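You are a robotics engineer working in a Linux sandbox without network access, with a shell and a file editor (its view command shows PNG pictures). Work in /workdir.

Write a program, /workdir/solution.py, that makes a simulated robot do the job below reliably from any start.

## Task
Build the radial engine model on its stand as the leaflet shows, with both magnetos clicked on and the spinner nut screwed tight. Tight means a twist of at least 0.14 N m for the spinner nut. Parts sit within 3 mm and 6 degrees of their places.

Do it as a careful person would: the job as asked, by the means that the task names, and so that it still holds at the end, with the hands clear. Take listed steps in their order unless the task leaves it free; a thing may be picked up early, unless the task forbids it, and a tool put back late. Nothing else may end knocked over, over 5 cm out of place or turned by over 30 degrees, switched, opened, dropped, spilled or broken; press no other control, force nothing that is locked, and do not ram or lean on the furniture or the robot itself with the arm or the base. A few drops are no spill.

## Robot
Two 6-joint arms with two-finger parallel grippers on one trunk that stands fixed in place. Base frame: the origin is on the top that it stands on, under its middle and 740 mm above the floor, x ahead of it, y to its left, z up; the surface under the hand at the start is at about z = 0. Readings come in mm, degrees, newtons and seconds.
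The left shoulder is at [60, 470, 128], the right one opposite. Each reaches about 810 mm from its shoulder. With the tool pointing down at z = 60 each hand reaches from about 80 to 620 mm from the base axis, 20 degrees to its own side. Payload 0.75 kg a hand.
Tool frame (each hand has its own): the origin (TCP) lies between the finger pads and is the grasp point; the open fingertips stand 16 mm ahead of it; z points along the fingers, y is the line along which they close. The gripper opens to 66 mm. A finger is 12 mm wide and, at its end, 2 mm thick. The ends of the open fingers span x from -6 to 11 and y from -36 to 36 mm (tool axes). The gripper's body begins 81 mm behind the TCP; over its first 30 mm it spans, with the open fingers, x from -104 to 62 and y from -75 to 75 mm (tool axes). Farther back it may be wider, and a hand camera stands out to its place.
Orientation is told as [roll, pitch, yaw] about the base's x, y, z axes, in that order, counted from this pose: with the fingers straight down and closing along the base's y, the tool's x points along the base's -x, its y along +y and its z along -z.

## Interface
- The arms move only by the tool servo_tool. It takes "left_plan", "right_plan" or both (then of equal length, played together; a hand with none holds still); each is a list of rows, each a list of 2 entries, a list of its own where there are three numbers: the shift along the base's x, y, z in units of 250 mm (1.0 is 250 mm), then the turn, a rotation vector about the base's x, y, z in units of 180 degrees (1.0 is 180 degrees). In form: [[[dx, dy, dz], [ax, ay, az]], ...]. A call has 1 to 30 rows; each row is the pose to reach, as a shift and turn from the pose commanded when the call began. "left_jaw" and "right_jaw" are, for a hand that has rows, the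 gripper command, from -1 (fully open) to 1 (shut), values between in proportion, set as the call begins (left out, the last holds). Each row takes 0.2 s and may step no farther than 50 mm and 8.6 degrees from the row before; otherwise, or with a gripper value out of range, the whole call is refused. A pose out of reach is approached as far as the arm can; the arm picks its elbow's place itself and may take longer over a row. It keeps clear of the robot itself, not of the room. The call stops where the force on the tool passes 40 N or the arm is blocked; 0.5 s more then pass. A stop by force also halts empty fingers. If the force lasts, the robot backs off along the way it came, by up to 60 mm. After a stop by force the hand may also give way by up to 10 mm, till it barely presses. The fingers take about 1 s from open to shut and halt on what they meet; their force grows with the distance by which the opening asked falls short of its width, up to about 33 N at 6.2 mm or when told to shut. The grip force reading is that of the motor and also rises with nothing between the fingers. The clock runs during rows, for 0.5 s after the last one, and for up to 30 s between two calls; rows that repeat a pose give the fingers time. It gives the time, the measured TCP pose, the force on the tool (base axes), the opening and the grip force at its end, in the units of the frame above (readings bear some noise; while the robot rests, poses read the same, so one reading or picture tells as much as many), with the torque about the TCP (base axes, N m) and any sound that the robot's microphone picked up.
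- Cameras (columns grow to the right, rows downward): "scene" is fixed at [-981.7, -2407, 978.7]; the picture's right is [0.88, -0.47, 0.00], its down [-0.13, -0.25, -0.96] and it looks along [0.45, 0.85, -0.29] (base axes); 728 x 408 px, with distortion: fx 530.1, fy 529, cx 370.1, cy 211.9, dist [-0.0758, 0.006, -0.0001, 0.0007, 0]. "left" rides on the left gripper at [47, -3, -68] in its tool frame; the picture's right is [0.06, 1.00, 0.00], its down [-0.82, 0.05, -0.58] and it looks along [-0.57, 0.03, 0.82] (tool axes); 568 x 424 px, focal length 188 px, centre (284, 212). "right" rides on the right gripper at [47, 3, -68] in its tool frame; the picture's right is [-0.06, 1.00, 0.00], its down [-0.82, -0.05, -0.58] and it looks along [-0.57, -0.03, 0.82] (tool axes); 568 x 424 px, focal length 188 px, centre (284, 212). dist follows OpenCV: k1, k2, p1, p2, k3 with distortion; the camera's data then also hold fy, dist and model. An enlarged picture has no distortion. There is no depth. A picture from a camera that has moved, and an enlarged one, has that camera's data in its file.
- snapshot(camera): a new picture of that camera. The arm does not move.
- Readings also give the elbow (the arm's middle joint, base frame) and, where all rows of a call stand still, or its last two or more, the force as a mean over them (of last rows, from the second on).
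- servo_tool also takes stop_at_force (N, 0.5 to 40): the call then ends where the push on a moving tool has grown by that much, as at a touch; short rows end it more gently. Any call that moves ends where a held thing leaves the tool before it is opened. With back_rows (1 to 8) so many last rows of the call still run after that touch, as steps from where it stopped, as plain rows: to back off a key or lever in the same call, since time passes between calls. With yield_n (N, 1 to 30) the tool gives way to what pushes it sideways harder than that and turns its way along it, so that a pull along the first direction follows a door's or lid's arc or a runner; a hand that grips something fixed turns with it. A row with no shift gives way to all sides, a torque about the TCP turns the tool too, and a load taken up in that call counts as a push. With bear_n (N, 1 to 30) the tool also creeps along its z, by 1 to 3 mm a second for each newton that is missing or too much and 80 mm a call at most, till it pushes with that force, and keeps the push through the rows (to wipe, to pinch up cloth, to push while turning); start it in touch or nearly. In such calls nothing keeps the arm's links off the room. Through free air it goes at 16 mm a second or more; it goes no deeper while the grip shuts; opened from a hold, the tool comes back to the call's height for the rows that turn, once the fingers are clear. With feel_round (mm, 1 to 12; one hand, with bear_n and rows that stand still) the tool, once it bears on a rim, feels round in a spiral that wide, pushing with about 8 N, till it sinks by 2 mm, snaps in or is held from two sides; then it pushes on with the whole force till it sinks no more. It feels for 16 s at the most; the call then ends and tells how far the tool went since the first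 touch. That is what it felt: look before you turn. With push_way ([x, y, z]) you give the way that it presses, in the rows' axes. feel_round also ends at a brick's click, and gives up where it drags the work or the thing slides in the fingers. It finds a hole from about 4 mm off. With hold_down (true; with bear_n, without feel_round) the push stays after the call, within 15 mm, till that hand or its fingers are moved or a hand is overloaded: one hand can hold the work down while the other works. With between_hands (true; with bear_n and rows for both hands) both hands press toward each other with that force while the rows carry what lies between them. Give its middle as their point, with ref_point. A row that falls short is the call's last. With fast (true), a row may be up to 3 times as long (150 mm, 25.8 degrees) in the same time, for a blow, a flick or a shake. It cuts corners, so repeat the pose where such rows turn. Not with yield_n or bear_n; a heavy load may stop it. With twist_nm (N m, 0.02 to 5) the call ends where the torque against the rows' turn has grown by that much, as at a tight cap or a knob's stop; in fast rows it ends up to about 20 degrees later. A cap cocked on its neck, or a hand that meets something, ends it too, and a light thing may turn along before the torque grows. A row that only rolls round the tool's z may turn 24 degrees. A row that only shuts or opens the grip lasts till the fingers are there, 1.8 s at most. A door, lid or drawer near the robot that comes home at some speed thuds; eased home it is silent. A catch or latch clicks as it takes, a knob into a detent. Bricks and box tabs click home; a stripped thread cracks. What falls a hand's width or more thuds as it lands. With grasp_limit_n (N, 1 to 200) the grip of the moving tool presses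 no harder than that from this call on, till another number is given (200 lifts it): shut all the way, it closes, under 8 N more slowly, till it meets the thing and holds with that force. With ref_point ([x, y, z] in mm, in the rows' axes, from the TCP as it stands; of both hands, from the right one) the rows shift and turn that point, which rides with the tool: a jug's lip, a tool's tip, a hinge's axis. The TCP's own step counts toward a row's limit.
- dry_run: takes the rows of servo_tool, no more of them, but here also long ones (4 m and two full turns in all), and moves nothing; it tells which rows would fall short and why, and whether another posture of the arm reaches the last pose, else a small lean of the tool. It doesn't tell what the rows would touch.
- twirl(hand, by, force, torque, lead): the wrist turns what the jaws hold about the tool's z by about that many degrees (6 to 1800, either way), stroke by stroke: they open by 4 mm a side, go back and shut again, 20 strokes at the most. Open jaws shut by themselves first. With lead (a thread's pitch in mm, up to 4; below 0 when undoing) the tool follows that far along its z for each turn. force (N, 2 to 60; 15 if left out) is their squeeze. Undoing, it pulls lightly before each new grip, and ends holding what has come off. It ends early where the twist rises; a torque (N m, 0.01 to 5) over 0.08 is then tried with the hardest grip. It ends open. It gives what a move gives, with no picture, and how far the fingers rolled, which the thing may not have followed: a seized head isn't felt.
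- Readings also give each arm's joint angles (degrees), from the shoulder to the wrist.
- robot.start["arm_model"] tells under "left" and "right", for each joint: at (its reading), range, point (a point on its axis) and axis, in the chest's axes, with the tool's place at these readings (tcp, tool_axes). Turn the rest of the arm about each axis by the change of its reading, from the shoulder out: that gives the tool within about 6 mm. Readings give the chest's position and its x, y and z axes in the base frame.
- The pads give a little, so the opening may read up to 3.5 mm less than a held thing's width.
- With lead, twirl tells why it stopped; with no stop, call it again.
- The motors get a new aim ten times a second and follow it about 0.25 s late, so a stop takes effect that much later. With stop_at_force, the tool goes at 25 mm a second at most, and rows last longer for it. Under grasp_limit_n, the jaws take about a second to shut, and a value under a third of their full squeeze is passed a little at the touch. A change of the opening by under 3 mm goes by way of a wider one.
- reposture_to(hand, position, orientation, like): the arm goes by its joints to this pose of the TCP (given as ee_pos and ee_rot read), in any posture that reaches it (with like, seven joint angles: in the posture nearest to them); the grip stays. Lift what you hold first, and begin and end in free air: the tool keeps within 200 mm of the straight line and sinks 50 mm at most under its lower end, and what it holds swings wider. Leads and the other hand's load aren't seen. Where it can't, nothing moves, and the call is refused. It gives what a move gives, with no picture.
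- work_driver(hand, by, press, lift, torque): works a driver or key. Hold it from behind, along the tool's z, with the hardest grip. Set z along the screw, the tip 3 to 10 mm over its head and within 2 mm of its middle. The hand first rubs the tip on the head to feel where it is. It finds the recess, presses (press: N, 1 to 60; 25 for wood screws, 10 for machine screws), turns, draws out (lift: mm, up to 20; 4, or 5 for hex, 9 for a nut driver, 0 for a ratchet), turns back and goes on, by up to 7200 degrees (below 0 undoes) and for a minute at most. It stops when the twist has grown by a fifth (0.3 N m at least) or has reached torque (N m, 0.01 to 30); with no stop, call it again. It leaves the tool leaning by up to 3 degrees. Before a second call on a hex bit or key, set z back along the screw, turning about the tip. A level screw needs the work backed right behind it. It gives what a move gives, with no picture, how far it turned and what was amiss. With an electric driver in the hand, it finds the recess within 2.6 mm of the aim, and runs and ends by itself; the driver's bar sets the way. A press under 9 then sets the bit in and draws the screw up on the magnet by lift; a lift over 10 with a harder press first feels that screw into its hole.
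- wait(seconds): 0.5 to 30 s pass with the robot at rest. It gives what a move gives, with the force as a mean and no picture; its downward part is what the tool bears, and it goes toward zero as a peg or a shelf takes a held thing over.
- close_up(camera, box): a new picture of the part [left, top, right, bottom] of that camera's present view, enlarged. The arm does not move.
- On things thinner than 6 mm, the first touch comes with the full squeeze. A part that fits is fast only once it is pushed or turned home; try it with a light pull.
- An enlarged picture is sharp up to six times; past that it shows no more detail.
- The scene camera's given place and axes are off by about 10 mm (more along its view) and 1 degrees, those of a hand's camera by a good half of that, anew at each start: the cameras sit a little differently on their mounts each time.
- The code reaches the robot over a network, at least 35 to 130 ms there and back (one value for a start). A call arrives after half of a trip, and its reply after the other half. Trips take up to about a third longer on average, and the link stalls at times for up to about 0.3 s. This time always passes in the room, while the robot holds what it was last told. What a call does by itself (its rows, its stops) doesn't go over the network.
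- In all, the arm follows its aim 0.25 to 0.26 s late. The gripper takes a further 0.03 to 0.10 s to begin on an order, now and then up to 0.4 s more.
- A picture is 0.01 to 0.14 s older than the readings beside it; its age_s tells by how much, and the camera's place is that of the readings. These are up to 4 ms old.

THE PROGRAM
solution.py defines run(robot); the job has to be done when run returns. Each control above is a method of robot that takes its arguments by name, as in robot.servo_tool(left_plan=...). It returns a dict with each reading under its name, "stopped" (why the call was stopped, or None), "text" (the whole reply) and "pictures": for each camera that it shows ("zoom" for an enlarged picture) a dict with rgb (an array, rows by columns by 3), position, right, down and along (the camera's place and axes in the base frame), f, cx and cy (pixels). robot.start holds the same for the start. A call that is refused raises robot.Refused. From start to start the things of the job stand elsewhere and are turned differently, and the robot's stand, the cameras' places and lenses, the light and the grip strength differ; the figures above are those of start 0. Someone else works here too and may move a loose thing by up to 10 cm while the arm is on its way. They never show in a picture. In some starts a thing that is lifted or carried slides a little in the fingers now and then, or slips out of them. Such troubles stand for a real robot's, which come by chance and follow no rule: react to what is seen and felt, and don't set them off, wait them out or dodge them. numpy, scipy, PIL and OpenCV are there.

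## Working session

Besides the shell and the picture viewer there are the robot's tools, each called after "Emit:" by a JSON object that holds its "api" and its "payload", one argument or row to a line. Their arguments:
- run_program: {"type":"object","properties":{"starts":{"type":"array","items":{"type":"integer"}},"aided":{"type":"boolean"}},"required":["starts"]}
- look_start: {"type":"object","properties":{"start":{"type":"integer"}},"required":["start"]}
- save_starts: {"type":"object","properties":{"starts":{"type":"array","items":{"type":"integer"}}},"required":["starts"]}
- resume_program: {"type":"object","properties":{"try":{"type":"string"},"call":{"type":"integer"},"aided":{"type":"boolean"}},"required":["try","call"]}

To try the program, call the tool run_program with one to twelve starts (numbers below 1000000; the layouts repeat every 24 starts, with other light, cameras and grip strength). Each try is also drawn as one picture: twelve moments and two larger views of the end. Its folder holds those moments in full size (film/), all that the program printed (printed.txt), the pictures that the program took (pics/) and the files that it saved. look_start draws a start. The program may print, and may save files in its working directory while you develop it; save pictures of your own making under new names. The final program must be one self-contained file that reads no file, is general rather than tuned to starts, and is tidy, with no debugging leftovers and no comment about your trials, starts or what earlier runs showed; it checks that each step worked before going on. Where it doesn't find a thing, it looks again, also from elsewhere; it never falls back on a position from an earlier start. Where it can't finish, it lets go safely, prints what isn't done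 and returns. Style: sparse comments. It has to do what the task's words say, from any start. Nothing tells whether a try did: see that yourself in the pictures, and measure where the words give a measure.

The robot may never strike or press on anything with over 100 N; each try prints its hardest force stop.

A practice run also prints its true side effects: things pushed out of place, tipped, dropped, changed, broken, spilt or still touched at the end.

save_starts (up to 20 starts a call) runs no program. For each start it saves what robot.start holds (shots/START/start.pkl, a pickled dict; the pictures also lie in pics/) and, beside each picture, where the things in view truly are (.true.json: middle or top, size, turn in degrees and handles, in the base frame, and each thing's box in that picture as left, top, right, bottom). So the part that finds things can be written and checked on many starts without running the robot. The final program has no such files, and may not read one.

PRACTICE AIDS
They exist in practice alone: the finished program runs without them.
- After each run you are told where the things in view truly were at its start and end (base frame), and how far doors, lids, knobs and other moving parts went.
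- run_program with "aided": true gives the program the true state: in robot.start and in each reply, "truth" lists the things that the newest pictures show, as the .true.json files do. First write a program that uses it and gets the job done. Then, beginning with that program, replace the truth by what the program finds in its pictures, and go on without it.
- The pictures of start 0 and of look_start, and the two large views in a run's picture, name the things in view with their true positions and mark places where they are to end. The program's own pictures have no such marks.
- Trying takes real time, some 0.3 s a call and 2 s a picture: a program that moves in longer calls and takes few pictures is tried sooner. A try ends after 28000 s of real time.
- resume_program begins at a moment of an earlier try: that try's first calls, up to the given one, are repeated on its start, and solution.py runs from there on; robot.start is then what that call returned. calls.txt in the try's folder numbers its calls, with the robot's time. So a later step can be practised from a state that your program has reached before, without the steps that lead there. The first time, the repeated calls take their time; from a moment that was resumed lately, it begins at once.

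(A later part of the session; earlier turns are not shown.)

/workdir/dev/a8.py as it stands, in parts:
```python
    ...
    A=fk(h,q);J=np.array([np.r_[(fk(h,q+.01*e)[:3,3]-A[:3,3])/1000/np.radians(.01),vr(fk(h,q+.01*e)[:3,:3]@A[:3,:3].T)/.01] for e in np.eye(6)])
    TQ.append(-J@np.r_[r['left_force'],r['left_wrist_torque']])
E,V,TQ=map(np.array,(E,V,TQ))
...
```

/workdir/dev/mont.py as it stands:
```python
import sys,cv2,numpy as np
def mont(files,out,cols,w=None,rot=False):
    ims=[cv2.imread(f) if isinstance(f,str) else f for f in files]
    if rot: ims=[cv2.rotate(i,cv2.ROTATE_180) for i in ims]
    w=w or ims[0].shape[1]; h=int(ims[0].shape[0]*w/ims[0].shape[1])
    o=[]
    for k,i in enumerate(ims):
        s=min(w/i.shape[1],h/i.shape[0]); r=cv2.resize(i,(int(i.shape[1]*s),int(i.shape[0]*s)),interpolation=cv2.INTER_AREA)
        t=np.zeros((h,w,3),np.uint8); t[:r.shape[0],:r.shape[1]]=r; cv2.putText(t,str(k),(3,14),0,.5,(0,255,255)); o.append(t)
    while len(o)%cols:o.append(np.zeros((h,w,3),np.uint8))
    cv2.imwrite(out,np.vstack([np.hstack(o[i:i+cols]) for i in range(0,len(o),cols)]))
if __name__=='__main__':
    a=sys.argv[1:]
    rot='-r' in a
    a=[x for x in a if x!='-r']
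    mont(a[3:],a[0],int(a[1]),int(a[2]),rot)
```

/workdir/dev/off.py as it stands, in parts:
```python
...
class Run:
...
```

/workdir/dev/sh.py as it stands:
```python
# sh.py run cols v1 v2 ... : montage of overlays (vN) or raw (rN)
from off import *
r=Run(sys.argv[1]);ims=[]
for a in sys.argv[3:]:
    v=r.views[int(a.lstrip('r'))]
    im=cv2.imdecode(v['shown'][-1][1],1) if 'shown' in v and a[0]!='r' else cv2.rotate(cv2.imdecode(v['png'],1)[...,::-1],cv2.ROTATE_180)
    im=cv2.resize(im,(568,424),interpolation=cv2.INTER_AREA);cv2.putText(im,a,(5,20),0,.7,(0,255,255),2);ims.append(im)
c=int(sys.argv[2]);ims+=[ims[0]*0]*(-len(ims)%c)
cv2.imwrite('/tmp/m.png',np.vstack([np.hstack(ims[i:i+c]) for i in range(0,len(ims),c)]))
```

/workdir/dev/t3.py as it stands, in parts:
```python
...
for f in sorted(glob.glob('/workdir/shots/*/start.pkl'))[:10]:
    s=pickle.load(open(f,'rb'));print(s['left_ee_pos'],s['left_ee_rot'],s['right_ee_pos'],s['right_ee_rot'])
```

```bash
cd /workdir/dev; cat src/40_arm.py src/75_plan.py
```

```text
# ---------------------------------------------------------------- moving

UPPER_ARM, ELBOW_STEP, FOREARM, HAND = 300.0, 59.55, 300.0, 199.7
LOWEST = np.array([-150, -95, 26, -165, -95, -169])
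HIGHEST = np.array([150, 67, 170, 165, 122, 169])
PLAY = np.array([0.28, 0.58, 0.47, 0.1, 0.1, 0.28])  # how far each joint trails its command
SAG = np.array([0, 1.0, 0.56, 0.65, 0.45, 0])
SIDEWAYS = np.array([1, 0, 0, 1, 0, 1])
SHAKE = np.linspace(0.75, 0.12, 10) * (-1) ** np.arange(10)
WIDEST = 66.0
STILL = [[0, 0, 0], [0, 0, 0]]
UPPER_BALLS = np.array([(0, 0, 225, 22), (0, 0, 300, 28), (ELBOW_STEP, 0, 300, 45)])
FORE_BALLS = np.array([(0, 0, z, 30) for z in range(60, 241, 45)], float)
PALM_BALLS = np.array([(-82, 0, -120, 32), (-50, 0, -122, 20), (52, 0, -81, 15), (32, 0, -88, 10), (0, 0, -120, 32),
                       (0, 0, -160, 38), (0, 0, -200, 38),
                       *((x, y, -88, 14.5) for x in (-10, 10) for y in range(-64, 65, 16)),
                       *((x, y, -93, 14) for x in (-30, 30) for y in range(-40, 41, 16))])
FINGER_BALLS = np.array([(x, y, z, r) for xs, y, z, r in (
    ((0, 3, 5.5, 8.4), 1.3, 14.3, 1.3), ((0, 3, 5.5, 8.2), 2.2, 10.8, 2.1), ((0, 4, 8), 3.3, 6.5, 3.1),
    ((-1, 3.5, 8), 5, 0.5, 4.5), ((-1.5, 7.5), 7.5, -8, 6.5), ((-2, 8), 10.5, -19, 9), ((-4, 10), 14, -33, 12),
    ((-8, 14), 16, -50, 13), ((-10, 10), 16, -68, 13)) for x in xs])


def hand_balls(gap):
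    finger = FINGER_BALLS + [0, gap / 2, 0, 0]
    return np.vstack([PALM_BALLS, finger, finger * [1, -1, 1, 1]])


class Link:
    """The robot, with its latest readings and what it has heard."""

    def __init__(self, robot):
        self.robot, self.now, self.heard = robot, robot.start, ""

    def call(self, control, **arguments):
        try:
            reply = getattr(self.robot, control)(**arguments)
        except self.robot.Refused as refusal:
            raise Trouble(f"{control} was refused: {refusal}") from refusal
        if "left_ee_pos" in reply:
            self.now = reply
        self.heard += str(reply.get("heard", ""))
        return reply


class Arm:
    """One arm. Poses given to it and by it are true ones: its calibration is applied here."""

    def __init__(self, link, name):
        self.link, self.name = link, name
        self.side = -1 if name == "left" else 1
        start = link.robot.start
        self.shoulder = np.add(start["arm_model"][name]["point"][1], np.round(start["chest position"]))
        self.lens = start["pictures"][name]
        self.given_mount = inv(self.read_pose()) @ self.camera_pose(self.lens)
        self.errors = np.zeros(24)  # joint offsets, joint flex, camera mount, foot
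        self.held = self.hold = self.grip = None  # the thing in the fingers, its pose in tool axes, its grip
        self.misses = 0  # how often that thing would not go on
        self.reset()

    def reading(self, what):
        return np.array(self.link.now[f"{self.name}_{what}"], float)

    @property
    def gap(self):
        return float(self.reading("finger_gap"))

    def read_pose(self):
        pose = shift(*self.reading("ee_pos"))
        pose[:3, :3] = Rotation.from_euler("xyz", self.reading("ee_rot"), degrees=True).as_matrix()
        return pose @ turn(y=180)

    @staticmethod
    def camera_pose(picture):
        pose = shift(*picture["position"])
        axes = np.array([picture["right"], picture["down"], picture["along"]]).T
        pose[:3, :3] = Rotation.from_matrix(axes).as_matrix()
        return pose

    def links(self, q):
        upper = flat(*self.shoulder[:2], self.side * q[0], self.shoulder[2]) @ turn(y=q[1])
        fore = upper @ shift(ELBOW_STEP, 0, UPPER_ARM) @ turn(y=q[2])
        wrist = fore @ flat(0, 0, self.side * q[3], FOREARM) @ turn(y=q[4])
        return upper, fore, wrist @ flat(0, 0, self.side * q[5], HAND)

    def forward(self, q):
        return self.links(q)[2]

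    def balls(self, q, hand):
        """Balls (x, y, z, radius) that fill the arm and the given hand."""
        links = [self.foot() @ link for link in self.links(q + self.bias(q))]
        return np.vstack([np.c_[moved(link, balls[:, :3]), balls[:, 3]]
                          for link, balls in zip(links, (UPPER_BALLS, FORE_BALLS, hand))])

    def heading(self, point):
        return np.degrees(np.arctan2(point[1] - self.shoulder[1], point[0] - self.shoulder[0]))

    def inverse(self, pose, straightest=0.0):
        """Joint angles for a pose, or for the nearest one with the elbow no straighter than that."""
        x, y, z = pose[:3, 3] - HAND * pose[:3, 2] - self.shoulder
        upper, kink = np.hypot(UPPER_ARM, ELBOW_STEP), np.arctan2(ELBOW_STEP, UPPER_ARM)
        cosine = (x * x + y * y + z * z - upper ** 2 - FOREARM ** 2) / (2 * upper * FOREARM)
        bend = max(np.arccos(np.clip(cosine, -1, 1)), np.radians(straightest) - kink)
        rise = np.arctan2(np.hypot(x, y), z) - np.arctan2(FOREARM * np.sin(bend), upper + FOREARM * np.cos(bend))
        waist, shoulder, elbow = np.degrees([np.arctan2(y, x), rise - kink, bend + kink])
        w = (turn(z=waist) @ turn(y=shoulder + elbow)).T @ pose
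        wrist = np.degrees([np.arctan2(w[1, 2], w[0, 2]), np.arccos(np.clip(w[2, 2], -1, 1)),
                            np.arctan2(w[2, 1], -w[2, 0])])
        return np.r_[waist, shoulder, elbow, wrist] * [self.side, 1, 1, self.side, 1, self.side]

    def load(self, q):
        """Each joint's share of the arm's weight."""
        upper, fore, roll, pitch = np.radians([q[1] + 11.3, q[1] + q[2], q[3], q[4]])
        out = np.sin(fore) * np.cos(pitch) + np.cos(fore) * np.sin(pitch) * np.cos(roll)
        return np.array([0, np.sin(upper) + 0.55 * np.sin(fore) + 0.12 * out, np.sin(fore) + 0.22 * out,
                         -np.sin(roll) * np.sin(pitch), out, 0])

    def bias(self, q):
        return self.errors[:6] + self.errors[6:12] * self.load(q)

    def mount(self):
        return self.given_mount @ twist(self.errors[12:18])

    def foot(self):
        return shift(*self.shoulder) @ twist(self.errors[18:]) @ shift(*-self.shoulder)

    def true_pose(self, q):
        return self.foot() @ self.forward(q + self.bias(q))

    def joints_for(self, pose):
        q = self.inverse(inv(self.foot()) @ pose, LOWEST[2] - 3 + self.errors[2])
        return q - self.bias(q - self.errors[:6])

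    def joints(self):
        return self.inverse(self.read_pose())

    def pose(self):
        return self.true_pose(self.joints())

    def leeway(self, pose):
        """Degrees left to the nearest joint limit; negative where the pose is out of reach."""
        q = self.joints_for(pose)
        return min((q - LOWEST).min(), (HIGHEST - q).min())

    def reset(self):
        """Estimates the standing command, which the robot does not tell, from where the arm rests."""
        self.trail = np.zeros(6)
        self.command = self.joints() - SAG * self.load(self.joints())

    def anchor(self, share):
        q = self.joints()
        self.command = self.command + share * (q + self.trail - SAG * self.load(q) - self.command)

    def rows(self, commands):
        start = self.forward(self.command)
        return [[((pose - start)[:3, 3] / 250).tolist(), (untwist(pose @ inv(start))[3:] / 180).tolist()]
                for pose in map(self.forward, commands)]

    def allows(self, pose):
        """Whether the robot lets the hand come that near to its own body."""
        rows = self.rows(np.linspace(self.command, self.joints_for(pose), 5)[1:])
        return "no clear posture" not in self.link.call("dry_run", **{f"{self.name}_plan": rows})["text"]

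    def play(self, path, gap=None, shake=(), lead=12):
        """Goes through joint targets, one a row; lead is how fast it makes up for friction when a joint reverses."""
        before, commands = self.command - self.trail + SAG * self.load(self.command), [self.command]
        for q, jolt in itertools.zip_longest(np.clip(path, LOWEST - 3, HIGHEST + 3), shake, fillvalue=0):
            self.trail = np.clip(self.trail + lead * np.where(abs(q - before) > 0.03, q - before, 0), -PLAY, PLAY)
            self.trail *= 1 - SIDEWAYS * bool(jolt)
            command, before = q + self.trail - SAG * self.load(q) + SIDEWAYS * jolt, q
            commands.extend(np.linspace(commands[-1], command, 2 + 2 * int(self.stride(commands[-1], command)))[1:])
        for k in range(1, len(commands), 30):
            reply = self.servo(self.rows(commands[k:k + 30]), gap)
            self.command = commands[:k + 30][-1]
            if reply["stopped"] or "out of reach" in reply["text"]:
                self.reset()
                return False
        return True

    def stride(self, a, b):
        """How many of the longest rows lie between two sets of joint angles."""
        move = untwist(inv(self.forward(a)) @ self.forward(b))
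        return max(norm(move[:3]) / 47, norm(move[3:]) / 8.4)

    def go(self, way, gap):
        """Goes through joint stations, slowing at each."""
        path = [self.joints()]
        for q in way:
            probes = np.linspace(path[-1], q, 7)
            path.extend(np.linspace(path[-1], q, int(8.2 * max(map(self.stride, probes, probes[1:]))) + 2)[1:])
            path.insert(-1, 0.25 * path[-2] + 0.75 * path[-1])
        return self.play(path[1:] + path[-1:] * 2, gap)

    def glide(self, *poses, step=10.0, start=None, rest=2, **options):
        """Goes in straight lines through the poses, by about step mm a row."""
        path = []
        for a, b in zip((self.pose() if start is None else start, *poses), poses):
            move = untwist(inv(a) @ b)
            rows = int(max(norm(move[:3]) / step, norm(move[3:]) / 4)) + 1
            path += [self.joints_for(a @ twist(move * k / rows)) for k in range(1, rows + 1)]
        return self.play(path + path[-1:] * rest, **options)

    def settle(self, goal, point, within):
        """Comes down to a pose, again and again, until a point that rides with the tool is that near, sideways.

        Friction holds the joints that swing the hand sideways wherever they stop; a fading shake centres them.
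        """
        for k in range(9):
            miss = moved(goal, point) - moved(self.pose(), point)
            out, aside, up = moved(turn(z=-self.heading(goal[:3, 3])), miss) / (within * (1 + k / 8))
            tilt = norm(untwist(inv(goal) @ self.pose())[3:])
            note("   settle", np.array([out, aside, up]) * (within * (1 + k / 8)), tilt, self.joints() - self.joints_for(goal))  #dbg
            if k:
                self.anchor(max(0.7 / k, 0.45))
                if abs(aside) < 1 and abs(out) < 2 and abs(up) < 8 and tilt < 2.5 * within:
                    return
            shake = SHAKE if not k or abs(aside) > 0.8 or tilt > 2 * within else ()
            heights = np.r_[np.linspace(max(-miss[2], 6), 12, len(shake) or 3), np.linspace(12, 0, 6), 0]
            if not self.play([self.joints_for(shift(z=z) @ goal) for z in heights], shake=shake):
                raise Trouble(f"the {self.name} hand met something")

    def servo(self, rows, gap):
        jaw = {} if gap is None else {f"{self.name}_jaw": float(np.clip(1 - 2 * gap / WIDEST, -1, 1))}
        return self.link.call("servo_tool", **{f"{self.name}_plan": rows}, **jaw)

    def jaws(self, gap):
        self.servo([STILL] * 5, gap)

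    def look(self, points):
        """A picture, enlarged round the given points."""
        size = np.array(self.lens["rgb"].shape[1::-1])
        local = moved(inv(self.pose() @ self.mount()), points)
        pixels = self.lens["f"] * local[:, :2] / np.maximum(local[:, 2:], 5) + [self.lens["cx"], self.lens["cy"]]
        low, high = np.clip(pixels.min(0) - 8, 0, size), np.clip(pixels.max(0) + 8, 0, size)
        half = size / 2 * np.clip(((high - low) / size).max(), 1 / 6, 1)
        middle = np.clip((low + high) / 2, half, size - half)
        if half[0] < 0.45 * size[0]:
            return self.view(self.close_up(middle - half, middle + half))
        return self.view(self.link.call("snapshot", camera=self.name)["pictures"][self.name])

    def look_wide(self):
        """The whole view at twice the sharpness, pieced together from its quarters."""
        size = np.array(self.lens["rgb"].shape[1::-1])
        quarters = [[self.close_up(size * [i, k] / 2, size * [i + 1, k + 1] / 2) for i in (0, 1)] for k in (0, 1)]
        return self.view(dict(quarters[0][0], rgb=np.vstack([np.hstack([q["rgb"] for q in row]) for row in quarters])))

    def close_up(self, low, high):
        box = [int(round(v)) for v in (*low, *high)]
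        return self.link.call("close_up", camera=self.name, box=box)["pictures"]["zoom"]

    def view(self, picture):
        read = self.camera_pose(picture) @ inv(self.given_mount)
        read[:3, 3] = self.reading("ee_pos")
        return View(picture, self, self.inverse(read))


# ---------------------------------------------------------------- planning

Plan = collections.namedtuple("Plan", "cost arm grip source taken target given", defaults=[None] * 6)
RELEASE = 7.0  # how much wider than a part the fingers open at the least to let it go
OWN_BODY = Shape()  # the room round an arm's foot that the robot keeps its fingers out of
OWN_BODY.solid([np.add(corner, 73 * (cosine * out + sine * UP))
                for corner in itertools.product((-30, 30), (-22, 22), (-20, 67))
                for out in radial(around(16)) for cosine, sine, _ in radial([0, 30, 60])])


def approach(place, tool):
    """The poses through which the hand comes to a place and leaves it, from near to far."""
    if place.raised:
        return [shift(z=z) @ tool for z in np.linspace(18, place.kind.over, 3)]
    return [shift(z=18) @ tool, shift(z=18) @ tool @ shift(z=38 / tool[2, 2])]


def strain(arm, poses, gap, obstacles, spare):
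    """How awkward a run of tool poses is; infinite where the arm cannot take them with that much to spare."""
    leeway = min(arm.leeway(pose) for pose in poses)
    if leeway < 3 * spare - 1:
        return np.inf
    joints = [arm.joints_for(pose) for pose in poses]
    balls = np.vstack([arm.balls(q, hand_balls(gap)) for q in joints])
    balls[:, 3] *= 1.02 + 0.08 * spare
    as_read = shift(*-arm.shoulder[:2]) @ arm.forward(joints[0]) @ inv(poses[0])
    room = clearance(balls, obstacles + [(OWN_BODY, as_read)], 8)
    if room < 1.3 * spare - 1:
        return np.inf
    return 8 / (leeway + 3) + (8 - room) ** 2 / 16 + (joints[0][5] / 170) ** 2 + (joints[0][3] / 50) ** 2


def sweep(arm, axis, hold, way):
    """By how many degrees, up to 300, a hand can turn the nut that it holds so: way is -1 to screw it on."""
    last = arm.joints_for(axis @ inv(hold))
    for angle in range(0, 300, 5):
        pose = axis @ turn(z=way * (angle + 5)) @ inv(hold)
        if arm.leeway(pose) < 0 or abs(arm.joints_for(pose) - last).max() > 30:
            break
        last = arm.joints_for(pose)
    return angle


def free_places(bench, kind, but):
    """Clear places on the table between the arms, the handiest first."""
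    middle, size = bench.leaflet[1, 3], norm(kind.shape.corners[:, :2], axis=1).max()
    obstacles = [(shape, inv(pose)) for shape, pose in bench.scenery(but)]
    rated = []
    for x, y in itertools.product(range(130, 450, 20), middle + np.arange(-260, 261, 20)):
        room = clearance(np.array([[x, y, 8, size]]), obstacles, 45)
        if room > 10:
            rated.append((max(norm(arm.shoulder[:2] - (x, y)) for arm in bench.arms) - 2 * room, x, y))
    places = []
    for _, x, y in sorted(rated):
        if all(np.hypot(x - a, y - b) > 60 for a, b in places):
            places.append((x, y))
    return [[Thing(kind, flat(x, y, yaw)) for yaw in range(0, kind.period or 1, 45)] for x, y in places[:8]]


class Planner:
    """Weighs the ways to bring parts of one kind from place to place, with the bench as it is now."""

    def __init__(self, bench, kind, moving=None):
        self.bench, self.kind, self.moving = bench, kind, moving
        self.ways = sorted(itertools.product(bench.arms, kind.grips), key=lambda way: way[1].cost)
        self.effort = functools.cache(self.effort)
        self.seats = bench.free_seats(kind)
        if kind is CYLINDER and len(self.seats) == len(kind.seats):
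            del self.seats[1:]
        self.due = not any(map(bench.free_seats, KINDS[:KINDS.index(kind)]))

    def effort(self, arm, grip, place):
        """How awkward it is to hold the part so at this place, and which of the part's turns is best."""
        obstacles = self.bench.obstacles(arm, [place, self.moving], parked=True)
        spread, rest = (grip.spread, 0) if place.seat is None else (RELEASE, max(self.kind.rest - 3, 0))
        options = []
        for k, turned in enumerate(self.kind.turns):
            tool = place.pose @ turned @ grip.tool
            poses = [shift(z=rest) @ tool, *approach(place, tool)]
            cost = strain(arm, poses, grip.width + spread, obstacles, grip in self.kind.grips)
            if self.kind is SPINNER and place.seat is not None and cost < np.inf:
                stroke = sweep(arm, place.pose @ turned @ shift(z=13), inv(grip.tool), -1)
                cost += 6 - stroke / 50 if stroke >= (120 if grip in self.kind.grips else 90) else np.inf
            options.append((cost + self.bench.snags[arm, grip, place, k], k))
        return min(options)

    def easiest(self, ways, sources, targets):
        best = Plan(np.inf)
        for arm, grip in ways:
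            cost, chosen = grip.cost, []
            for places in (sources, targets):
                place, k = None, 0
                if places and cost < best.cost:
                    place = min(places, key=lambda place: self.effort(arm, grip, place)[0])
                    effort, k = self.effort(arm, grip, place)
                    cost += effort
                chosen += [place, k]
            if cost < best.cost:
                best = Plan(cost, arm, grip, *chosen)
        return best

    def stopovers(self):
        """Places on the table from which there is a way to a seat, each with the part's handiest turns."""
        for places in free_places(self.bench, self.kind, [self.moving]):
            costs = [self.easiest(self.ways, [place], self.seats).cost for place in places]
            for most in (min(costs) + 2, 100) if min(costs) < np.inf else ():
                yield [place for place, cost in zip(places, costs) if cost < most]

    def onward(self, ways, sources, direct=True):
        """The easiest way to the most awkward seat that is to be had, or else to a stopover."""
        plans = [self.easiest(ways, sources, [seat]) for seat in self.seats if direct and self.due]
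        plans.sort(key=lambda plan: -plan.cost if plan.cost < 5 else plan.cost)
        for plan in itertools.chain(plans, (self.easiest(ways, sources, places) for places in self.stopovers())):
            if plan.arm:
                return plan
        raise Trouble(f"no way was found to mount the {self.kind.name}")
```

```bash
cd /workdir/dev; python3 sh.py 029_start59 3 r210 211 212 213 214 215; awk -F'[c ]' '$2>=835 && $2<=875' ../runs/029_start59/notes.txt | cut -c1-220
```

```text
[c835 v210 t1377]   held spinner nut 25.10 0.52 [-0.26  0.12  0.57  1.01  0.48 -0.09]
[c836 v211 t1377]   stand (0.43553984, 826) 0.68 [-0.29  0.03  0.13 -0.18  0.07 -0.02]
[c836 v211 t1377]    settle [  0.52   0.29 -13.09] 1.20 [ 0.18 -1.15 -0.62 -0.34  0.63  0.21]
[c837 v211 t1381]    settle [0.06 0.79 2.57] 0.35 [ 0.17  0.12  0.3  -0.17 -0.28 -0.1 ]
[c838 v211 t1385]    settle [-0.58  0.87 -3.57] 0.08 [ 0.1   0.15 -0.93 -0.01  0.8   0.18]
[c839 v211 t1389]    settle [ 0.34  0.68 -1.12] 0.36 [ 0.04 -0.39  0.43  0.09 -0.37 -0.04]
[c840 v211 t1393]    settle [-0.12 -0.65  1.74] 0.15 [-0.06  0.17  0.06 -0.03 -0.08 -0.04]
[c841 v211 t1397]    settle [ 0.32 -0.95  1.95] 0.24 [-0.06  0.12  0.17 -0.1  -0.08 -0.04]
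[c842 v211 t1401]    settle [ 0.32 -0.38 -1.49] 0.17 [-0.04 -0.2   0.05 -0.01  0.02 -0.14]
[c843 v211 t1403]   lower 4.00 [ 0.02  0.55  6.89 -0.1   0.08  0.18] [ 1. -2.  9.] 24.90
[c844 v212 t1403]   held spinner nut 24.90 0.52 [-0.44 -0.01 -0.32  0.21  0.68 -0.01]
[c844 v212 t1403]   down spinner nut 7.19 [ 0.37  0.5   7.19 -0.31  0.76  0.2 ]
[c847 v212 t1416]   lower 11.98 [ 0.44  0.23  6.29 -0.23 -0.41 -0.05] [ -5.4   6.7 -10. ] 24.90
[c848 v212 t1417]   lower 5.98 [ 0.47  0.23  6.28 -0.23 -0.51 -0.06] [-3.7  1.5  1.9] 24.90
[c857 v213 t1438]   stand (0.307539, 971) 0.59 [ 0.68  0.93  0.65  0.18 -0.17 -0.03]
[c858 v214 t1438]   seated spinner nut 0.58 [ 0.25  0.72  1.23 -0.11  0.37  0.01]
[c859 v214 t1439]    settle [ 0.98 -0.13  0.76] 0.10 [-0.02 -0.17  0.42  0.01 -0.18 -0.09]
[c860 v214 t1443]    settle [-0.27 -0.8  -4.37] 0.30 [-0.08 -0.18 -0.54 -0.04  0.43  0.01]
[c861 v214 t1447]    settle [ 0.49 -0.18  2.68] 0.16 [ 0.01  0.01  0.49 -0.07 -0.36  0.05]
[c863 v214 t1450]   turn -10 7.00 [-1.18 -0.15  6.86  0.02  0.08 -0.17] [0.04 0.08 0.09] 43.10
[c864 v214 t1451]   turn -10 7.00 [-0.98  0.31  7.34  0.26  0.02 -0.07] [-0.07 -0.01  0.09] 43.10
[c865 v214 t1452]   turn -10 7.00 [-0.94 -0.29  6.82  0.1  -0.03  0.24] [-0.08 -0.04  0.1 ] 43.10
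[c866 v214 t1453]   turn -10 7.00 [-1.09 -0.13  6.53  0.1   0.04 -0.05] [-0.04  0.05  0.09] 43.10
[c867 v214 t1454]   turn -10 7.00 [-0.66 -0.13  7.12  0.14  0.04  0.15] [0.02 0.09 0.08] 43.10
[c868 v214 t1455]   turn -10 7.00 [-0.8  -0.5   7.03  0.    0.05  0.35] [-0.02  0.02  0.09] 43.10
[c869 v214 t1458]   turn 95 7.00 [ 0.31 -1.29  4.49  0.13  0.12 -0.43] [ 0.04 -0.02 -0.07] 43.10
[c871 v214 t1464]   turn -100 6.65 [-0.56  0.23  4.54  0.18  0.22  0.07] [0.27 0.05 0.18] 24.90
[c872 v214 t1468]   turn -100 6.31 [-0.53 -0.22  4.   -0.03  0.02 -0.09] [0.16 0.25 0.1 ] 24.90
[c873 v214 t1472]   turn -95 5.98 [ 0.18 -0.11  3.84  0.04  0.03  0.02] [ 0.24 -0.06  0.1 ] 24.90
```

View /tmp/m.png

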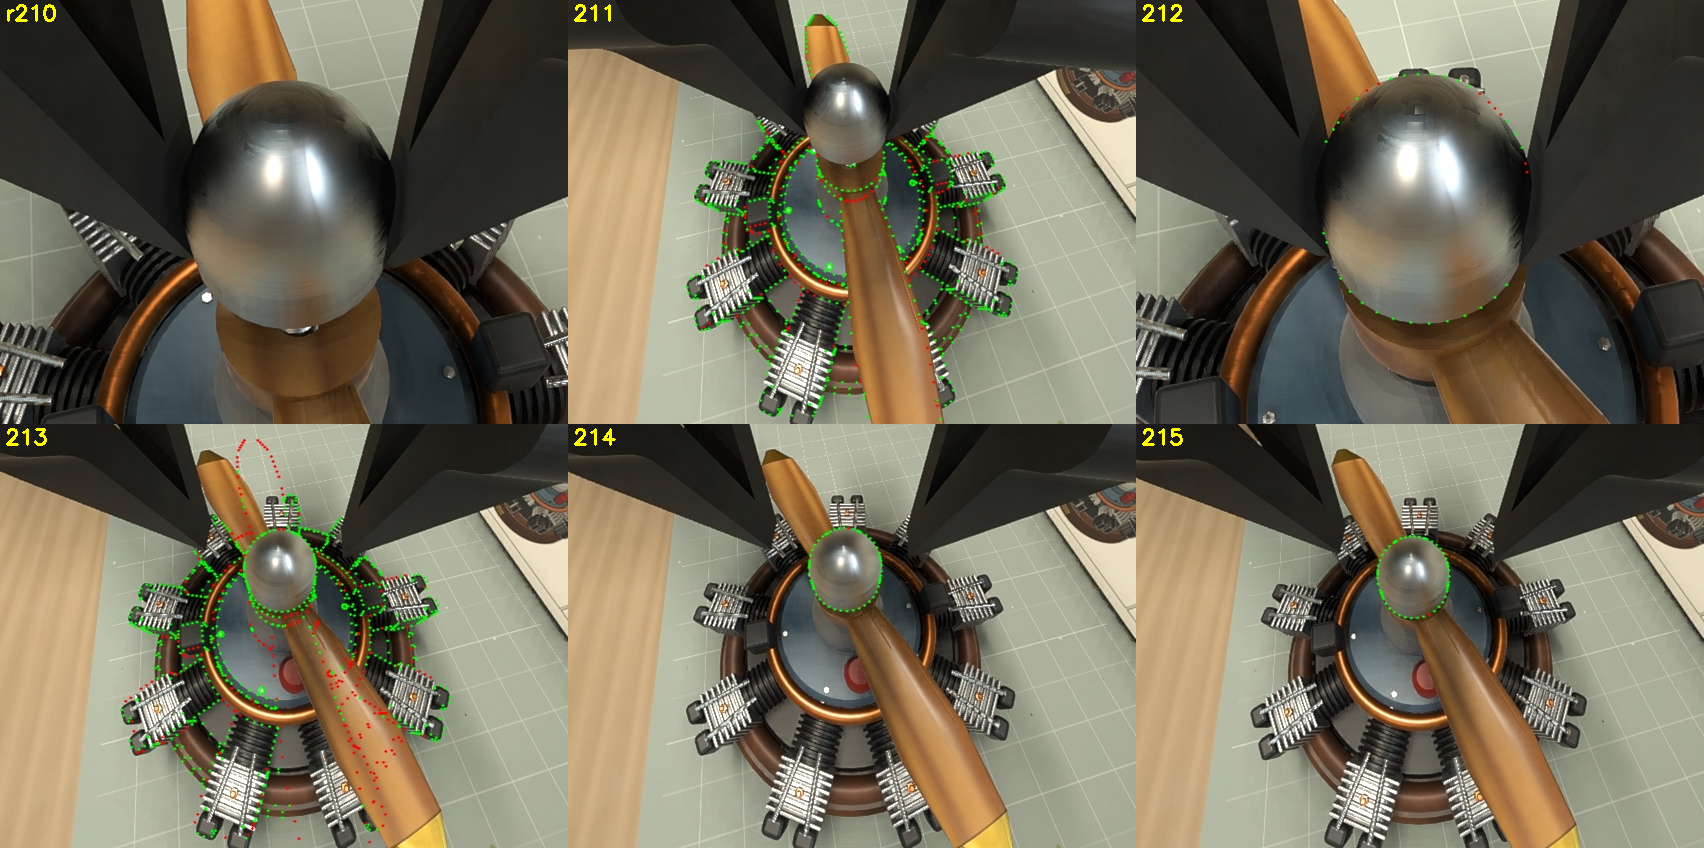

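```bash
cd /workdir/dev; awk -F'[c ]' '$2>=815 && $2<=836' ../runs/029_start59/notes.txt | grep -v settle | cut -c1-220; ls ../runs/029_start59 ../runs/029_start59/film; sed -n '835,846p' ../runs/029_start59/calls.txt | cut -c1-200; cat off.py | head -80
```

```text
[c821 v206 t1348] exhaust ring []
[c821 v206 t1348] cylinder []
[c821 v206 t1348] front crankcase []
[c821 v206 t1348] ignition ring []
[c821 v206 t1348] propeller []
[c821 v206 t1348] magneto []
[c821 v206 t1348] brass spacer []
[c821 v206 t1348] gear housing []
[c821 v206 t1348] spinner nut [(0.4, array([372., 303.])), (0.28, array([ 482., -342.]))]
[c821 v206 t1348] PICK spinner nut 1.09 left 0.00 [371.9  303.02] 
[c824 v207 t1357]   lying spinner nut 0.38 [ 0.57  0.58 -0.44 -0.03 -0.07 -1.37]
[c828 v207 t1366]   grasp [ 0.32 -0.66  0.16  0.06  0.17  0.13] [ 1.14  0.05  1.29 -0.15  0.17  0.22] 25.10 32.9
[c830 v208 t1368]   held spinner nut 25.10 0.42 [ 0.08  0.1  -0.   -0.51  0.27 -0.02]
[c830 v208 t1368] DELIVER 1.14 [334.67  66.81 129.4 ]
[c832 v209 t1374]   stand (0.43206188, 839) 0.69 [ 0.89 -0.08  0.33 -0.19  0.02 -0.09]
[c835 v210 t1377]   held spinner nut 25.10 0.52 [-0.26  0.12  0.57  1.01  0.48 -0.09]
[c836 v211 t1377]   stand (0.43553984, 826) 0.68 [-0.29  0.03  0.13 -0.18  0.07 -0.02]
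../runs/029_start59:
calls.txt
film
film.png
log.pkl
notes.txt
pics
printed.txt
solution.py

../runs/029_start59/film:
00_0s.png
01_39s.png
02_91s.png
03_170s.png
04_272s.png
05_385s.png
06_593s.png
07_815s.png
08_1014s.png
09_1188s.png
10_1464s.png
11_1652s.png
835 1376.7 s close_up
836 1377.2 s close_up
837 1381.4 s servo_tool
838 1385.4 s servo_tool
839 1389.4 s servo_tool
840 1393.4 s servo_tool
841 1397.3 s servo_tool
842 1401.3 s servo_tool
843 1403.1 s servo_tool
844 1403.2 s close_up
845 1410.2 s servo_tool
846 1413.9 s servo_tool
import pickle,glob,sys,types
import sol
from sol import *
from mont import mont
class Run:
    def __init__(s,d):
        if not d.startswith('/'): d=sorted(glob.glob('/workdir/runs/'+d+'*'))[0]
        s.dir=d;s.log,s.views,s.extra=pickle.load(open(d+'/log.pkl','rb'))
        st=dict(s.log[0][2])
        if 'arm_model' not in st: st=s.extra['start']
        for k in('left','right'): st['pictures'][k]['rgb']=np.zeros((424,568,3))
        s.link=Link(types.SimpleNamespace(start=st));s.arms={k:Arm(s.link,k) for k in('left','right')}
    def view(s,i,errors=None):
        v=s.views[i];a=s.arms[v['arm']];a.errors=v['errors'] if errors is None else errors[v['arm']];a.errors=np.r_[a.errors,np.zeros(24-len(a.errors))];a.given_mount=v['mount']
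        s.link.now={v['arm']+'_finger_gap':v['gap']}
        w=View(dict(v['pic'],rgb=cv2.imdecode(v['png'],1)),a,v['joints']);w.id=i;w.gap=v['gap'];return w
def draw(v,items=(),k=1,crop=None):
    im=cv2.resize(v.rgb[...,::-1].astype(np.uint8),None,fx=k,fy=k,interpolation=cv2.INTER_CUBIC)
    for it in items:
        P,u,n=v.outline(it[0],it[1],[x for x in items if x is not it])
        if not len(P):continue
        c,st=v.edges_near(u,n,3);w=(st*np.exp(-.5*(c-(u*n).sum(1,keepdims=True))**2)).sum(1)
        for p,ww in zip((u+.5)*k-.5,w): cv2.circle(im,tuple(int(x) for x in p*16),int(9*k+3),(0,255,0) if ww>.3 else (0,0,255),-1,cv2.LINE_AA,4)
    return cv2.rotate(im,cv2.ROTATE_180)
import json,re
def truth(r):
    s=int(re.search(r'start(\d+)',r.dir)[1])%24;T={}
    for f in glob.glob(f'/workdir/shots/{s}/pics/*.true.json'):
        for t in json.load(open(f))['things']: T[(t['name'],tuple(t['centre']))]=t
    return [(t['name'],flat(*t['centre'][:2],t['yaw'])) for t in T.values()]
def bench_at(r,call,check=None):
    """a Bench with the readings of that call and the last checkpoint before it"""
    st=dict(r.log[0][2])
    b=Bench(types.SimpleNamespace(start=st))
    b.link.now=[l[2] for l in r.log[:call+1] if 'left_ee_pos' in l[2]][-1]
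    load_state(b,r.extra['check'][check or max(c for c in r.extra['check'] if c<=call)]);return b
```

```bash
cd /workdir/dev; cat > /tmp/a.py <<'E'
from off import *
r=Run('029_start59')
for c in range(830,849):
    n,a,rep=r.log[c]
    if 'left_ee_pos' in rep: print(c,n,rep['left_ee_pos'],rep['left_ee_rot'],rep['left_force'],rep['left_wrist_torque'],rep.get('heard'),rep['right_ee_pos'], rep['text'][:60].replace('\n',' '))
E
PYTHONPATH=.:$PYTHONPATH python3 /tmp/a.py; grep -n -A12 'def propeller_shape' src/25_parts.py;grep -n -A8 'def spinner_shape' src/25_parts.py; cat ../runs/029_start59/printed.txt
```

```text
831 servo_tool [336.4, 71.6, 177.5] [-1.5, -2.7, 73.8] [-4.8, 7.2, -2.7] [-0.1, 0.05, -0.11] None [304.8, -451.1, 253.3] time: 1373.8 left_ee_pos: [336.4, 71.6, 177.5] left_ee_rot: 
833 servo_tool [335.4, 70.9, 174.9] [-1.6, -2.7, 73.9] [4.5, -5.9, 1.9] [0.04, 0.1, -0.11] None [304.8, -451.1, 253.3] time: 1375.5 left_ee_pos: [335.4, 70.9, 174.9] left_ee_rot: 
834 servo_tool [335.2, 70.6, 176.6] [-1.5, -2.6, 73.7] [-6.1, 8.5, -2.3] [-0.05, 0.04, 0.05] None [304.7, -451.2, 253.3] time: 1376.7 left_ee_pos: [335.2, 70.6, 176.6] left_ee_rot: 
837 servo_tool [335.3, 69.6, 161.0] [-0.4, -3.3, 73.3] [2.6, -3.9, 2.3] [0.03, 0.1, -0.03] None [304.6, -451.2, 253.3] time: 1381.4 left_ee_pos: [335.3, 69.6, 161.0] left_ee_rot: 
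838 servo_tool [335.6, 69.1, 167.1] [-0.4, -3.1, 73.7] [3.0, -4.7, 1.9] [0.06, 0.05, 0.02] None [304.5, -451.3, 253.3] time: 1385.4 left_ee_pos: [335.6, 69.1, 167.1] left_ee_rot: 
839 servo_tool [335.2, 70.1, 164.6] [-0.6, -2.8, 73.5] [4.5, -8.3, 2.3] [0.1, -0.01, 0.01] None [304.4, -451.3, 253.3] time: 1389.4 left_ee_pos: [335.2, 70.1, 164.6] left_ee_rot: 
840 servo_tool [336.6, 70.3, 161.8] [-0.3, -3.2, 73.6] [1.8, -2.1, 2.3] [0.07, 0.13, -0.02] None [304.3, -451.4, 253.3] time: 1393.4 left_ee_pos: [336.6, 70.3, 161.8] left_ee_rot: 
841 servo_tool [336.6, 70.8, 161.6] [-0.3, -3.3, 73.6] [5.4, -8.3, 1.7] [0.02, 0.07, -0.02] None [304.3, -451.4, 253.3] time: 1397.3 left_ee_pos: [336.6, 70.8, 161.6] left_ee_rot: 
842 servo_tool [336.1, 70.6, 165.0] [-0.5, -3.0, 73.5] [5.8, -7.5, 1.4] [0.04, 0.06, -0.03] None [304.3, -451.6, 253.3] time: 1401.3 left_ee_pos: [336.1, 70.6, 165.0] left_ee_rot: 
843 servo_tool [335.4, 70.3, 156.4] [-0.5, -3.0, 73.7] [1.0, -2.0, 9.0] [-0.02, 0.08, -0.08] None [304.3, -451.7, 253.3] time: 1403.1 left_ee_pos: [335.4, 70.3, 156.4] left_ee_rot: 
845 servo_tool [333.3, 66.2, 155.4] [1.7, 1.5, -118.8] [4.5, -7.0, -1.1] [0.04, 0.17, 0.08] None [304.2, -451.7, 253.3] time: 1410.2 left_ee_pos: [333.3, 66.2, 155.4] left_ee_rot: 
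846 servo_tool [333.1, 69.4, 155.3] [-2.0, -1.3, 139.0] [-5.7, 6.0, -0.6] [0.14, -0.17, 0.1] None [304.2, -451.7, 253.3] time: 1413.9 left_ee_pos: [333.1, 69.4, 155.3] left_ee_rot: 
847 servo_tool [333.2, 69.4, 155.4] [-2.1, -1.8, 138.5] [-5.4, 6.7, -10.0] [0.04, -0.26, 0.13] None [304.2, -451.7, 253.4] time: 1415.7 left_ee_pos: [333.2, 69.4, 155.4] left_ee_rot: 
848 servo_tool [333.2, 69.4, 155.4] [-2.1, -1.9, 138.5] [-3.7, 1.5, 1.9] [0.24, -0.02, 0.1] None [304.2, -451.7, 253.4] time: 1417.1 left_ee_pos: [333.2, 69.4, 155.4] left_ee_rot: 
124:def propeller_shape():
125-    shape = Shape()
126-    shape.lathe([(13.9, 0), (13.9, 13.9)], (30, 36), (3,))
127-    shape.circle(4.1, 13.9, 16)
128-    edge = np.array([(15, 7.45, 1.0), (35, 9.76, 3.9), (60, 11.6, 3.3), (83, 9.5, 1.85), (95, 2.95, 0.64)])
129-    for blade in (shift(z=7), flat(0, 0, 180, 7)):
130-        for side in (edge, edge * [1, -1, -1]):
131-            for a, b in zip(side, side[1:]):
132-                shape.line(a, b, 5, blade)
133-        shape.solid(np.vstack([edge, edge * [1, -1, -1]]), blade)
134-    return shape
135-
136-
137:def spinner_shape():
138-    shape = Shape()
139-    shape.dome([(13.5, 0), (13.55, 10), (12.64, 16), (9.68, 22), (5.2, 27), (2, 28.15)], (36,), (4, 3, 3, 3, 2))
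140-    return shape
141-
142-
143-STAND, STAND_MARKS, LEAFLET = stand_shape(), stand_marks(), leaflet_shape()
144-
Setback: the ignition ring is not where it was.
Setback: no spinner nut was found.
The engine is built, and the spinner nut is tightened to about 0.26 N m.
```

```bash
cd /workdir/dev; python3 sh.py 029_start59 2 r209 r210 r211 r212
```

```text
(no output)
```

View /tmp/m.png

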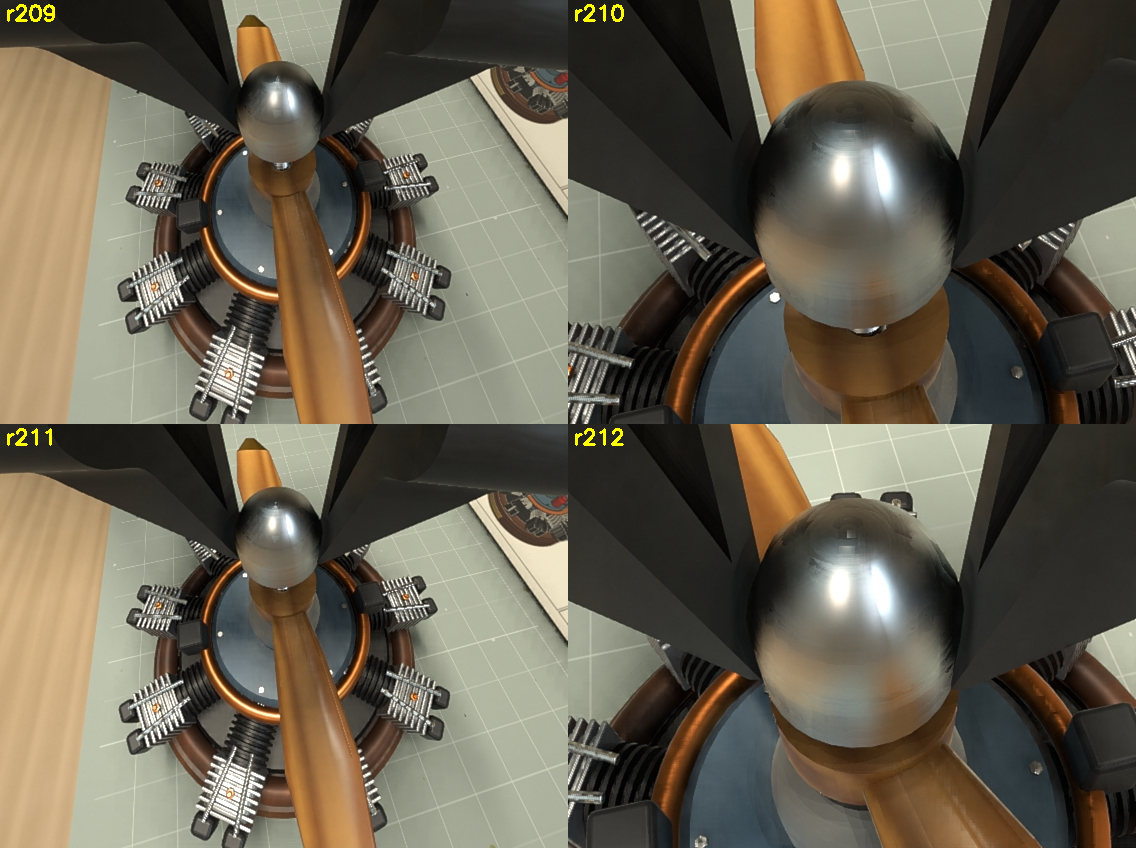

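```bash
cd /workdir/dev; grep -n -E 'TROUBLE|PICK|DELIVER' ../runs/029_start50/notes.txt | cut -c1-150 | head -70
```

```text
16:[c95 v25 t122] PICK exhaust ring 4.82 right 1.23 [ 423.73 -134.09] 
22:[c104 v27 t164] DELIVER 2.92 [346.21  67.74  21.8 ]
35:[c120 v32 t197] PICK propeller 4.69 right 2.42 [482.05  71.36] relay
42:[c129 v34 t217] DELIVER 0.55 [ 390.   -142.84    0.  ]
45:[c136 v35 t230] PICK cylinder 1.53 left 0.00 [384.74 541.27] 
51:[c145 v37 t248] DELIVER 0.96 [406.02  64.37  33.9 ]
62:[c157 v43 t268] DELIVER 4.09 [404.96  65.32  33.9 ]
73:[c171 v48 t290] PICK cylinder 3.36 left 2.00 [157.64 159.15] 
79:[c180 v50 t309] DELIVER 2.62 [319.13 120.64  33.9 ]
98:[c202 v58 t350] PICK cylinder 3.51 left 2.00 [373.16 275.26] 
104:[c211 v60 t369] DELIVER 1.74 [353.59   8.88  33.9 ]
116:[c226 v65 t398] PICK cylinder 3.51 left 2.00 [239.41 243.  ] 
122:[c235 v67 t417] DELIVER 1.02 [291.71  91.87  33.9 ]
133:[c250 v72 t446] PICK cylinder 3.90 left 2.00 [319.83 373.8 ] 
139:[c260 v74 t471] DELIVER 0.67 [359.24 125.17  33.9 ]
151:[c275 v79 t498] PICK cylinder 4.03 left 2.00 [145.73  63.47] 
157:[c284 v81 t515] DELIVER 0.56 [289.82  50.1   33.9 ]
167:[c298 v86 t540] PICK cylinder 4.08 left 2.00 [146.17 280.18] 
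177:[c314 v88 t574] DELIVER 0.43 [393.54 103.46  33.9 ]
188:[c329 v93 t602] PICK cylinder 4.36 left 2.00 [480.8  253.12] 
195:[c339 v95 t624] DELIVER 0.42 [313.71  17.98  33.9 ]
207:[c357 v101 t660] PICK cylinder 7.21 left 3.73 [584.16 344.26] relay
214:[c366 v103 t681] DELIVER 0.54 [130.    37.16   0.  ]
217:[c373 v104 t700] PICK cylinder 4.31 left 2.00 [130.    37.16] 
224:[c384 v106 t725] DELIVER 0.21 [130.    37.16   0.  ]
227:[c391 v107 t742] PICK cylinder 5.98 left 4.50 [130.    37.16] 
237:[c404 v109 t772] DELIVER 0.21 [130.    37.16   0.  ]
240:[c411 v110 t785] PICK cylinder 6.48 left 2.00 [130.    37.16] 
246:[c420 v112 t799] DELIVER 0.21 [130.    37.16   0.  ]
249:[c427 v113 t812] PICK cylinder 8.98 left 4.50 [130.    37.16] 
255:[c436 v115 t827] DELIVER 0.21 [130.    37.16   0.  ]
258:[c443 v116 t840] PICK cylinder 9.48 left 2.00 [130.    37.16] 
266:[c454 v118 t862] DELIVER 0.21 [130.    37.16   0.  ]
269:[c461 v119 t874] PICK cylinder 11.98 left 4.50 [130.    37.16] 
276:[c471 v121 t893] DELIVER 0.21 [130.    37.16   0.  ]
279:[c478 v122 t906] PICK cylinder 12.48 left 2.00 [130.    37.16] 
286:[c488 v124 t924] DELIVER 0.21 [130.    37.16   0.  ]
289:[c495 v125 t937] TROUBLE the cylinder could not be mounted
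290:[c495 v125 t937] PICK cylinder 14.98 left 4.50 [130.    37.16] 
296:[c504 v127 t952] DELIVER 0.21 [130.    37.16   0.  ]
299:[c511 v128 t964] PICK cylinder 15.48 left 2.00 [130.    37.16] 
305:[c520 v130 t979] DELIVER 0.21 [130.    37.16   0.  ]
308:[c527 v131 t992] PICK cylinder 17.98 left 4.50 [130.    37.16] 
314:[c536 v133 t1006] DELIVER 0.21 [130.    37.16   0.  ]
317:[c543 v134 t1019] PICK cylinder 18.48 left 2.00 [130.    37.16] 
323:[c552 v136 t1034] DELIVER 0.21 [130.    37.16   0.  ]
326:[c559 v137 t1046] PICK cylinder 20.98 left 4.50 [130.    37.16] 
332:[c568 v139 t1061] DELIVER 2.46 [389.98  27.61  33.9 ]
347:[c588 v145 t1100] PICK front crankcase 0.90 left 0.31 [162.32 -87.17] 
353:[c596 v147 t1116] DELIVER 0.26 [346.11  67.76  51.4 ]
369:[c614 v151 t1149] PICK ignition ring 4.42 right 1.73 [ 157.13 -256.03] 
376:[c624 v153 t1173] DELIVER 2.88 [346.46  67.42  59.4 ]
391:[c642 v158 t1212] PICK magneto 0.99 left 0.31 [288.52 -61.86] 
397:[c651 v160 t1236] DELIVER 0.53 [345.54  38.36  67.3 ]
407:[c664 v163 t1260] PICK magneto 3.88 right 2.42 [ 463.51 -244.77] 
413:[c673 v165 t1282] DELIVER 1.58 [348.52  97.22  67.3 ]
423:[c686 v168 t1308] PICK gear housing 1.04 left 0.00 [263.62 354.89] 
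429:[c695 v170 t1328] DELIVER 0.75 [346.88  67.39  81.4 ]
443:[c711 v174 t1358] PICK brass spacer 3.18 right 1.23 [ 564.39 -253.29] 
450:[c721 v176 t1382] DELIVER 1.71 [346.56  67.69 103.4 ]
489:[c759 v189 t1454] PICK propeller 2.12 right 1.23 [ 390.   -142.84] 
495:[c767 v191 t1469] DELIVER 0.59 [346.81  68.21 115.4 ]
537:[c808 v204 t1552] PICK spinner nut 3.17 left 0.31 [157.17 369.88] 
539:[c811 v204 t1560] TROUBLE the spinner nut lies too near the robot
540:[c811 v204 t1560] PICK spinner nut 4.22 left 1.23 [157.17 369.88] 
542:[c813 v204 t1563] TROUBLE the spinner nut lies too near the robot
543:[c813 v204 t1563] PICK spinner nut 4.57 left 1.23 [157.17 369.88] 
545:[c815 v204 t1566] TROUBLE the spinner nut lies too near the robot
546:[c815 v204 t1566] PICK spinner nut 4.66 left 1.23 [157.17 369.88] 
555:[c827 v206 t1586] DELIVER 1.82 [346.88  68.24 129.4 ]
```

```bash
cd /workdir/dev; head -24 ../runs/029_start68/notes.txt | cut -c1-200; grep -n -B6 -A8 'did not get round' ../runs/029_start68/notes.txt | grep -v settle | cut -c1-200
```

```text
[c7 v1 t7] spot [348.  88.] 0.75 568
[c20 v7 t35] TROUBLE the stand is not where it was seen
[c27 v9 t42] spot [328.  72.] 0.75 568
[c40 v15 t70] TROUBLE the stand is not where it was seen
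[c47 v17 t77] spot [328.  72.] 0.75 568
[c60 v23 t105] TROUBLE the stand is not where it was seen
[c67 v25 t112] spot [328.  72.] 0.75 568
[c93 v37 t169] misfits [1.56 1.18 1.85 2.45 1.16 1.33 0.54 1.23 0.77 1.47 0.66 1.52 1.52] 2.37
[c93 v37 t169] stand [329.27  80.29   0.     0.     0.   -89.88]
[c144 v47 t201] leaflet [536.51  81.33   1.51   0.07   0.09  -0.01] 0.86
[c144 v47 t201] wall 0.80 [643. 645.]
[c144 v47 t201] exhaust ring [(0.87, array([ 420., -141.]))]
[c144 v47 t201] cylinder [(0.57, array([428., 222.])), (0.55, array([285., 377.])), (0.53, array([186., 182.])), (0.53, array([458., 439.])), (0.51, array([313., 236.])), (0.49, array([380., 499.])), 
[c144 v47 t201] front crankcase [(0.62, array([144.,  -7.])), (0.07, array([ 495., -360.]))]
[c144 v47 t201] ignition ring [(0.68, array([ 217., -207.])), (0.13, array([686., 521.]))]
[c144 v47 t201] propeller [(0.68, array([501., 154.])), (0.16, array([553., 460.]))]
[c144 v47 t201] magneto [(0.73, array([ 576., -176.])), (0.72, array([ 541., -158.])), (0.01, array([ 555., -171.]))]
[c144 v47 t201] brass spacer [(0.76, array([ 584., -332.])), (0.15, array([ 579., -328.]))]
[c144 v47 t201] gear housing [(0.77, array([148., 316.])), (0.1, array([ 480., -337.]))]
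[c144 v47 t201] spinner nut [(0.44, array([553., 461.])), (0.26, array([ 479., -333.]))]
[c144 v47 t201] PICK exhaust ring 4.83 right 1.23 [ 419.65 -141.09] 
[c146 v48 t233]   lying exhaust ring 0.01 [-6.06  6.68 -0.07 -0.04 -0.02  0.13]
[c146 v48 t233] TROUBLE the exhaust ring is not where it was
[c156 v50 t240] exhaust ring [(0.86, array([ 416., -225.]))]
77-[c226 v70 t386]   down cylinder 0.67 [ 0.42 -0.14  0.62  0.52  0.11  0.05]
78-[c230 v71 t391]   seated cylinder 0.50 [ 0.67 -0.86  0.82  0.74  0.12 -0.84]
79-[c230 v71 t391] PICK cylinder 2.26 right 0.00 [122.68  91.94] 
80-[c235 v72 t409]   lying cylinder 0.54 [ 1.31  0.34 -0.01  0.01 -0.13  0.25]
83:[c239 v72 t419] TROUBLE the fingers did not get round the cylinder
84-[c239 v72 t419] PICK cylinder 2.30 left 0.00 [123.59  92.94] 
85-[c243 v73 t434]   lying cylinder 0.61 [-0.63 -0.48  0.2   0.02 -0.15  0.12]
88-[c247 v73 t443]   grasp [-0.41 -0.51 -0.78 -0.02 -0.21  0.08] [ 0.12 -0.41 -0.18 -0.01 -0.01 -0.42] 26.20 28.5
89-[c249 v74 t445]   held cylinder 26.20 0.65 [ 0.08 -0.32 -0.19  0.69  0.31 -0.74]
90-[c249 v74 t445] DELIVER 1.65 [340.03  21.77  33.9 ]
91-[c252 v75 t455]   stand (0.4418071, 269) 0.64 [-0.14 -0.93  0.11  0.25  0.15  0.44]
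```

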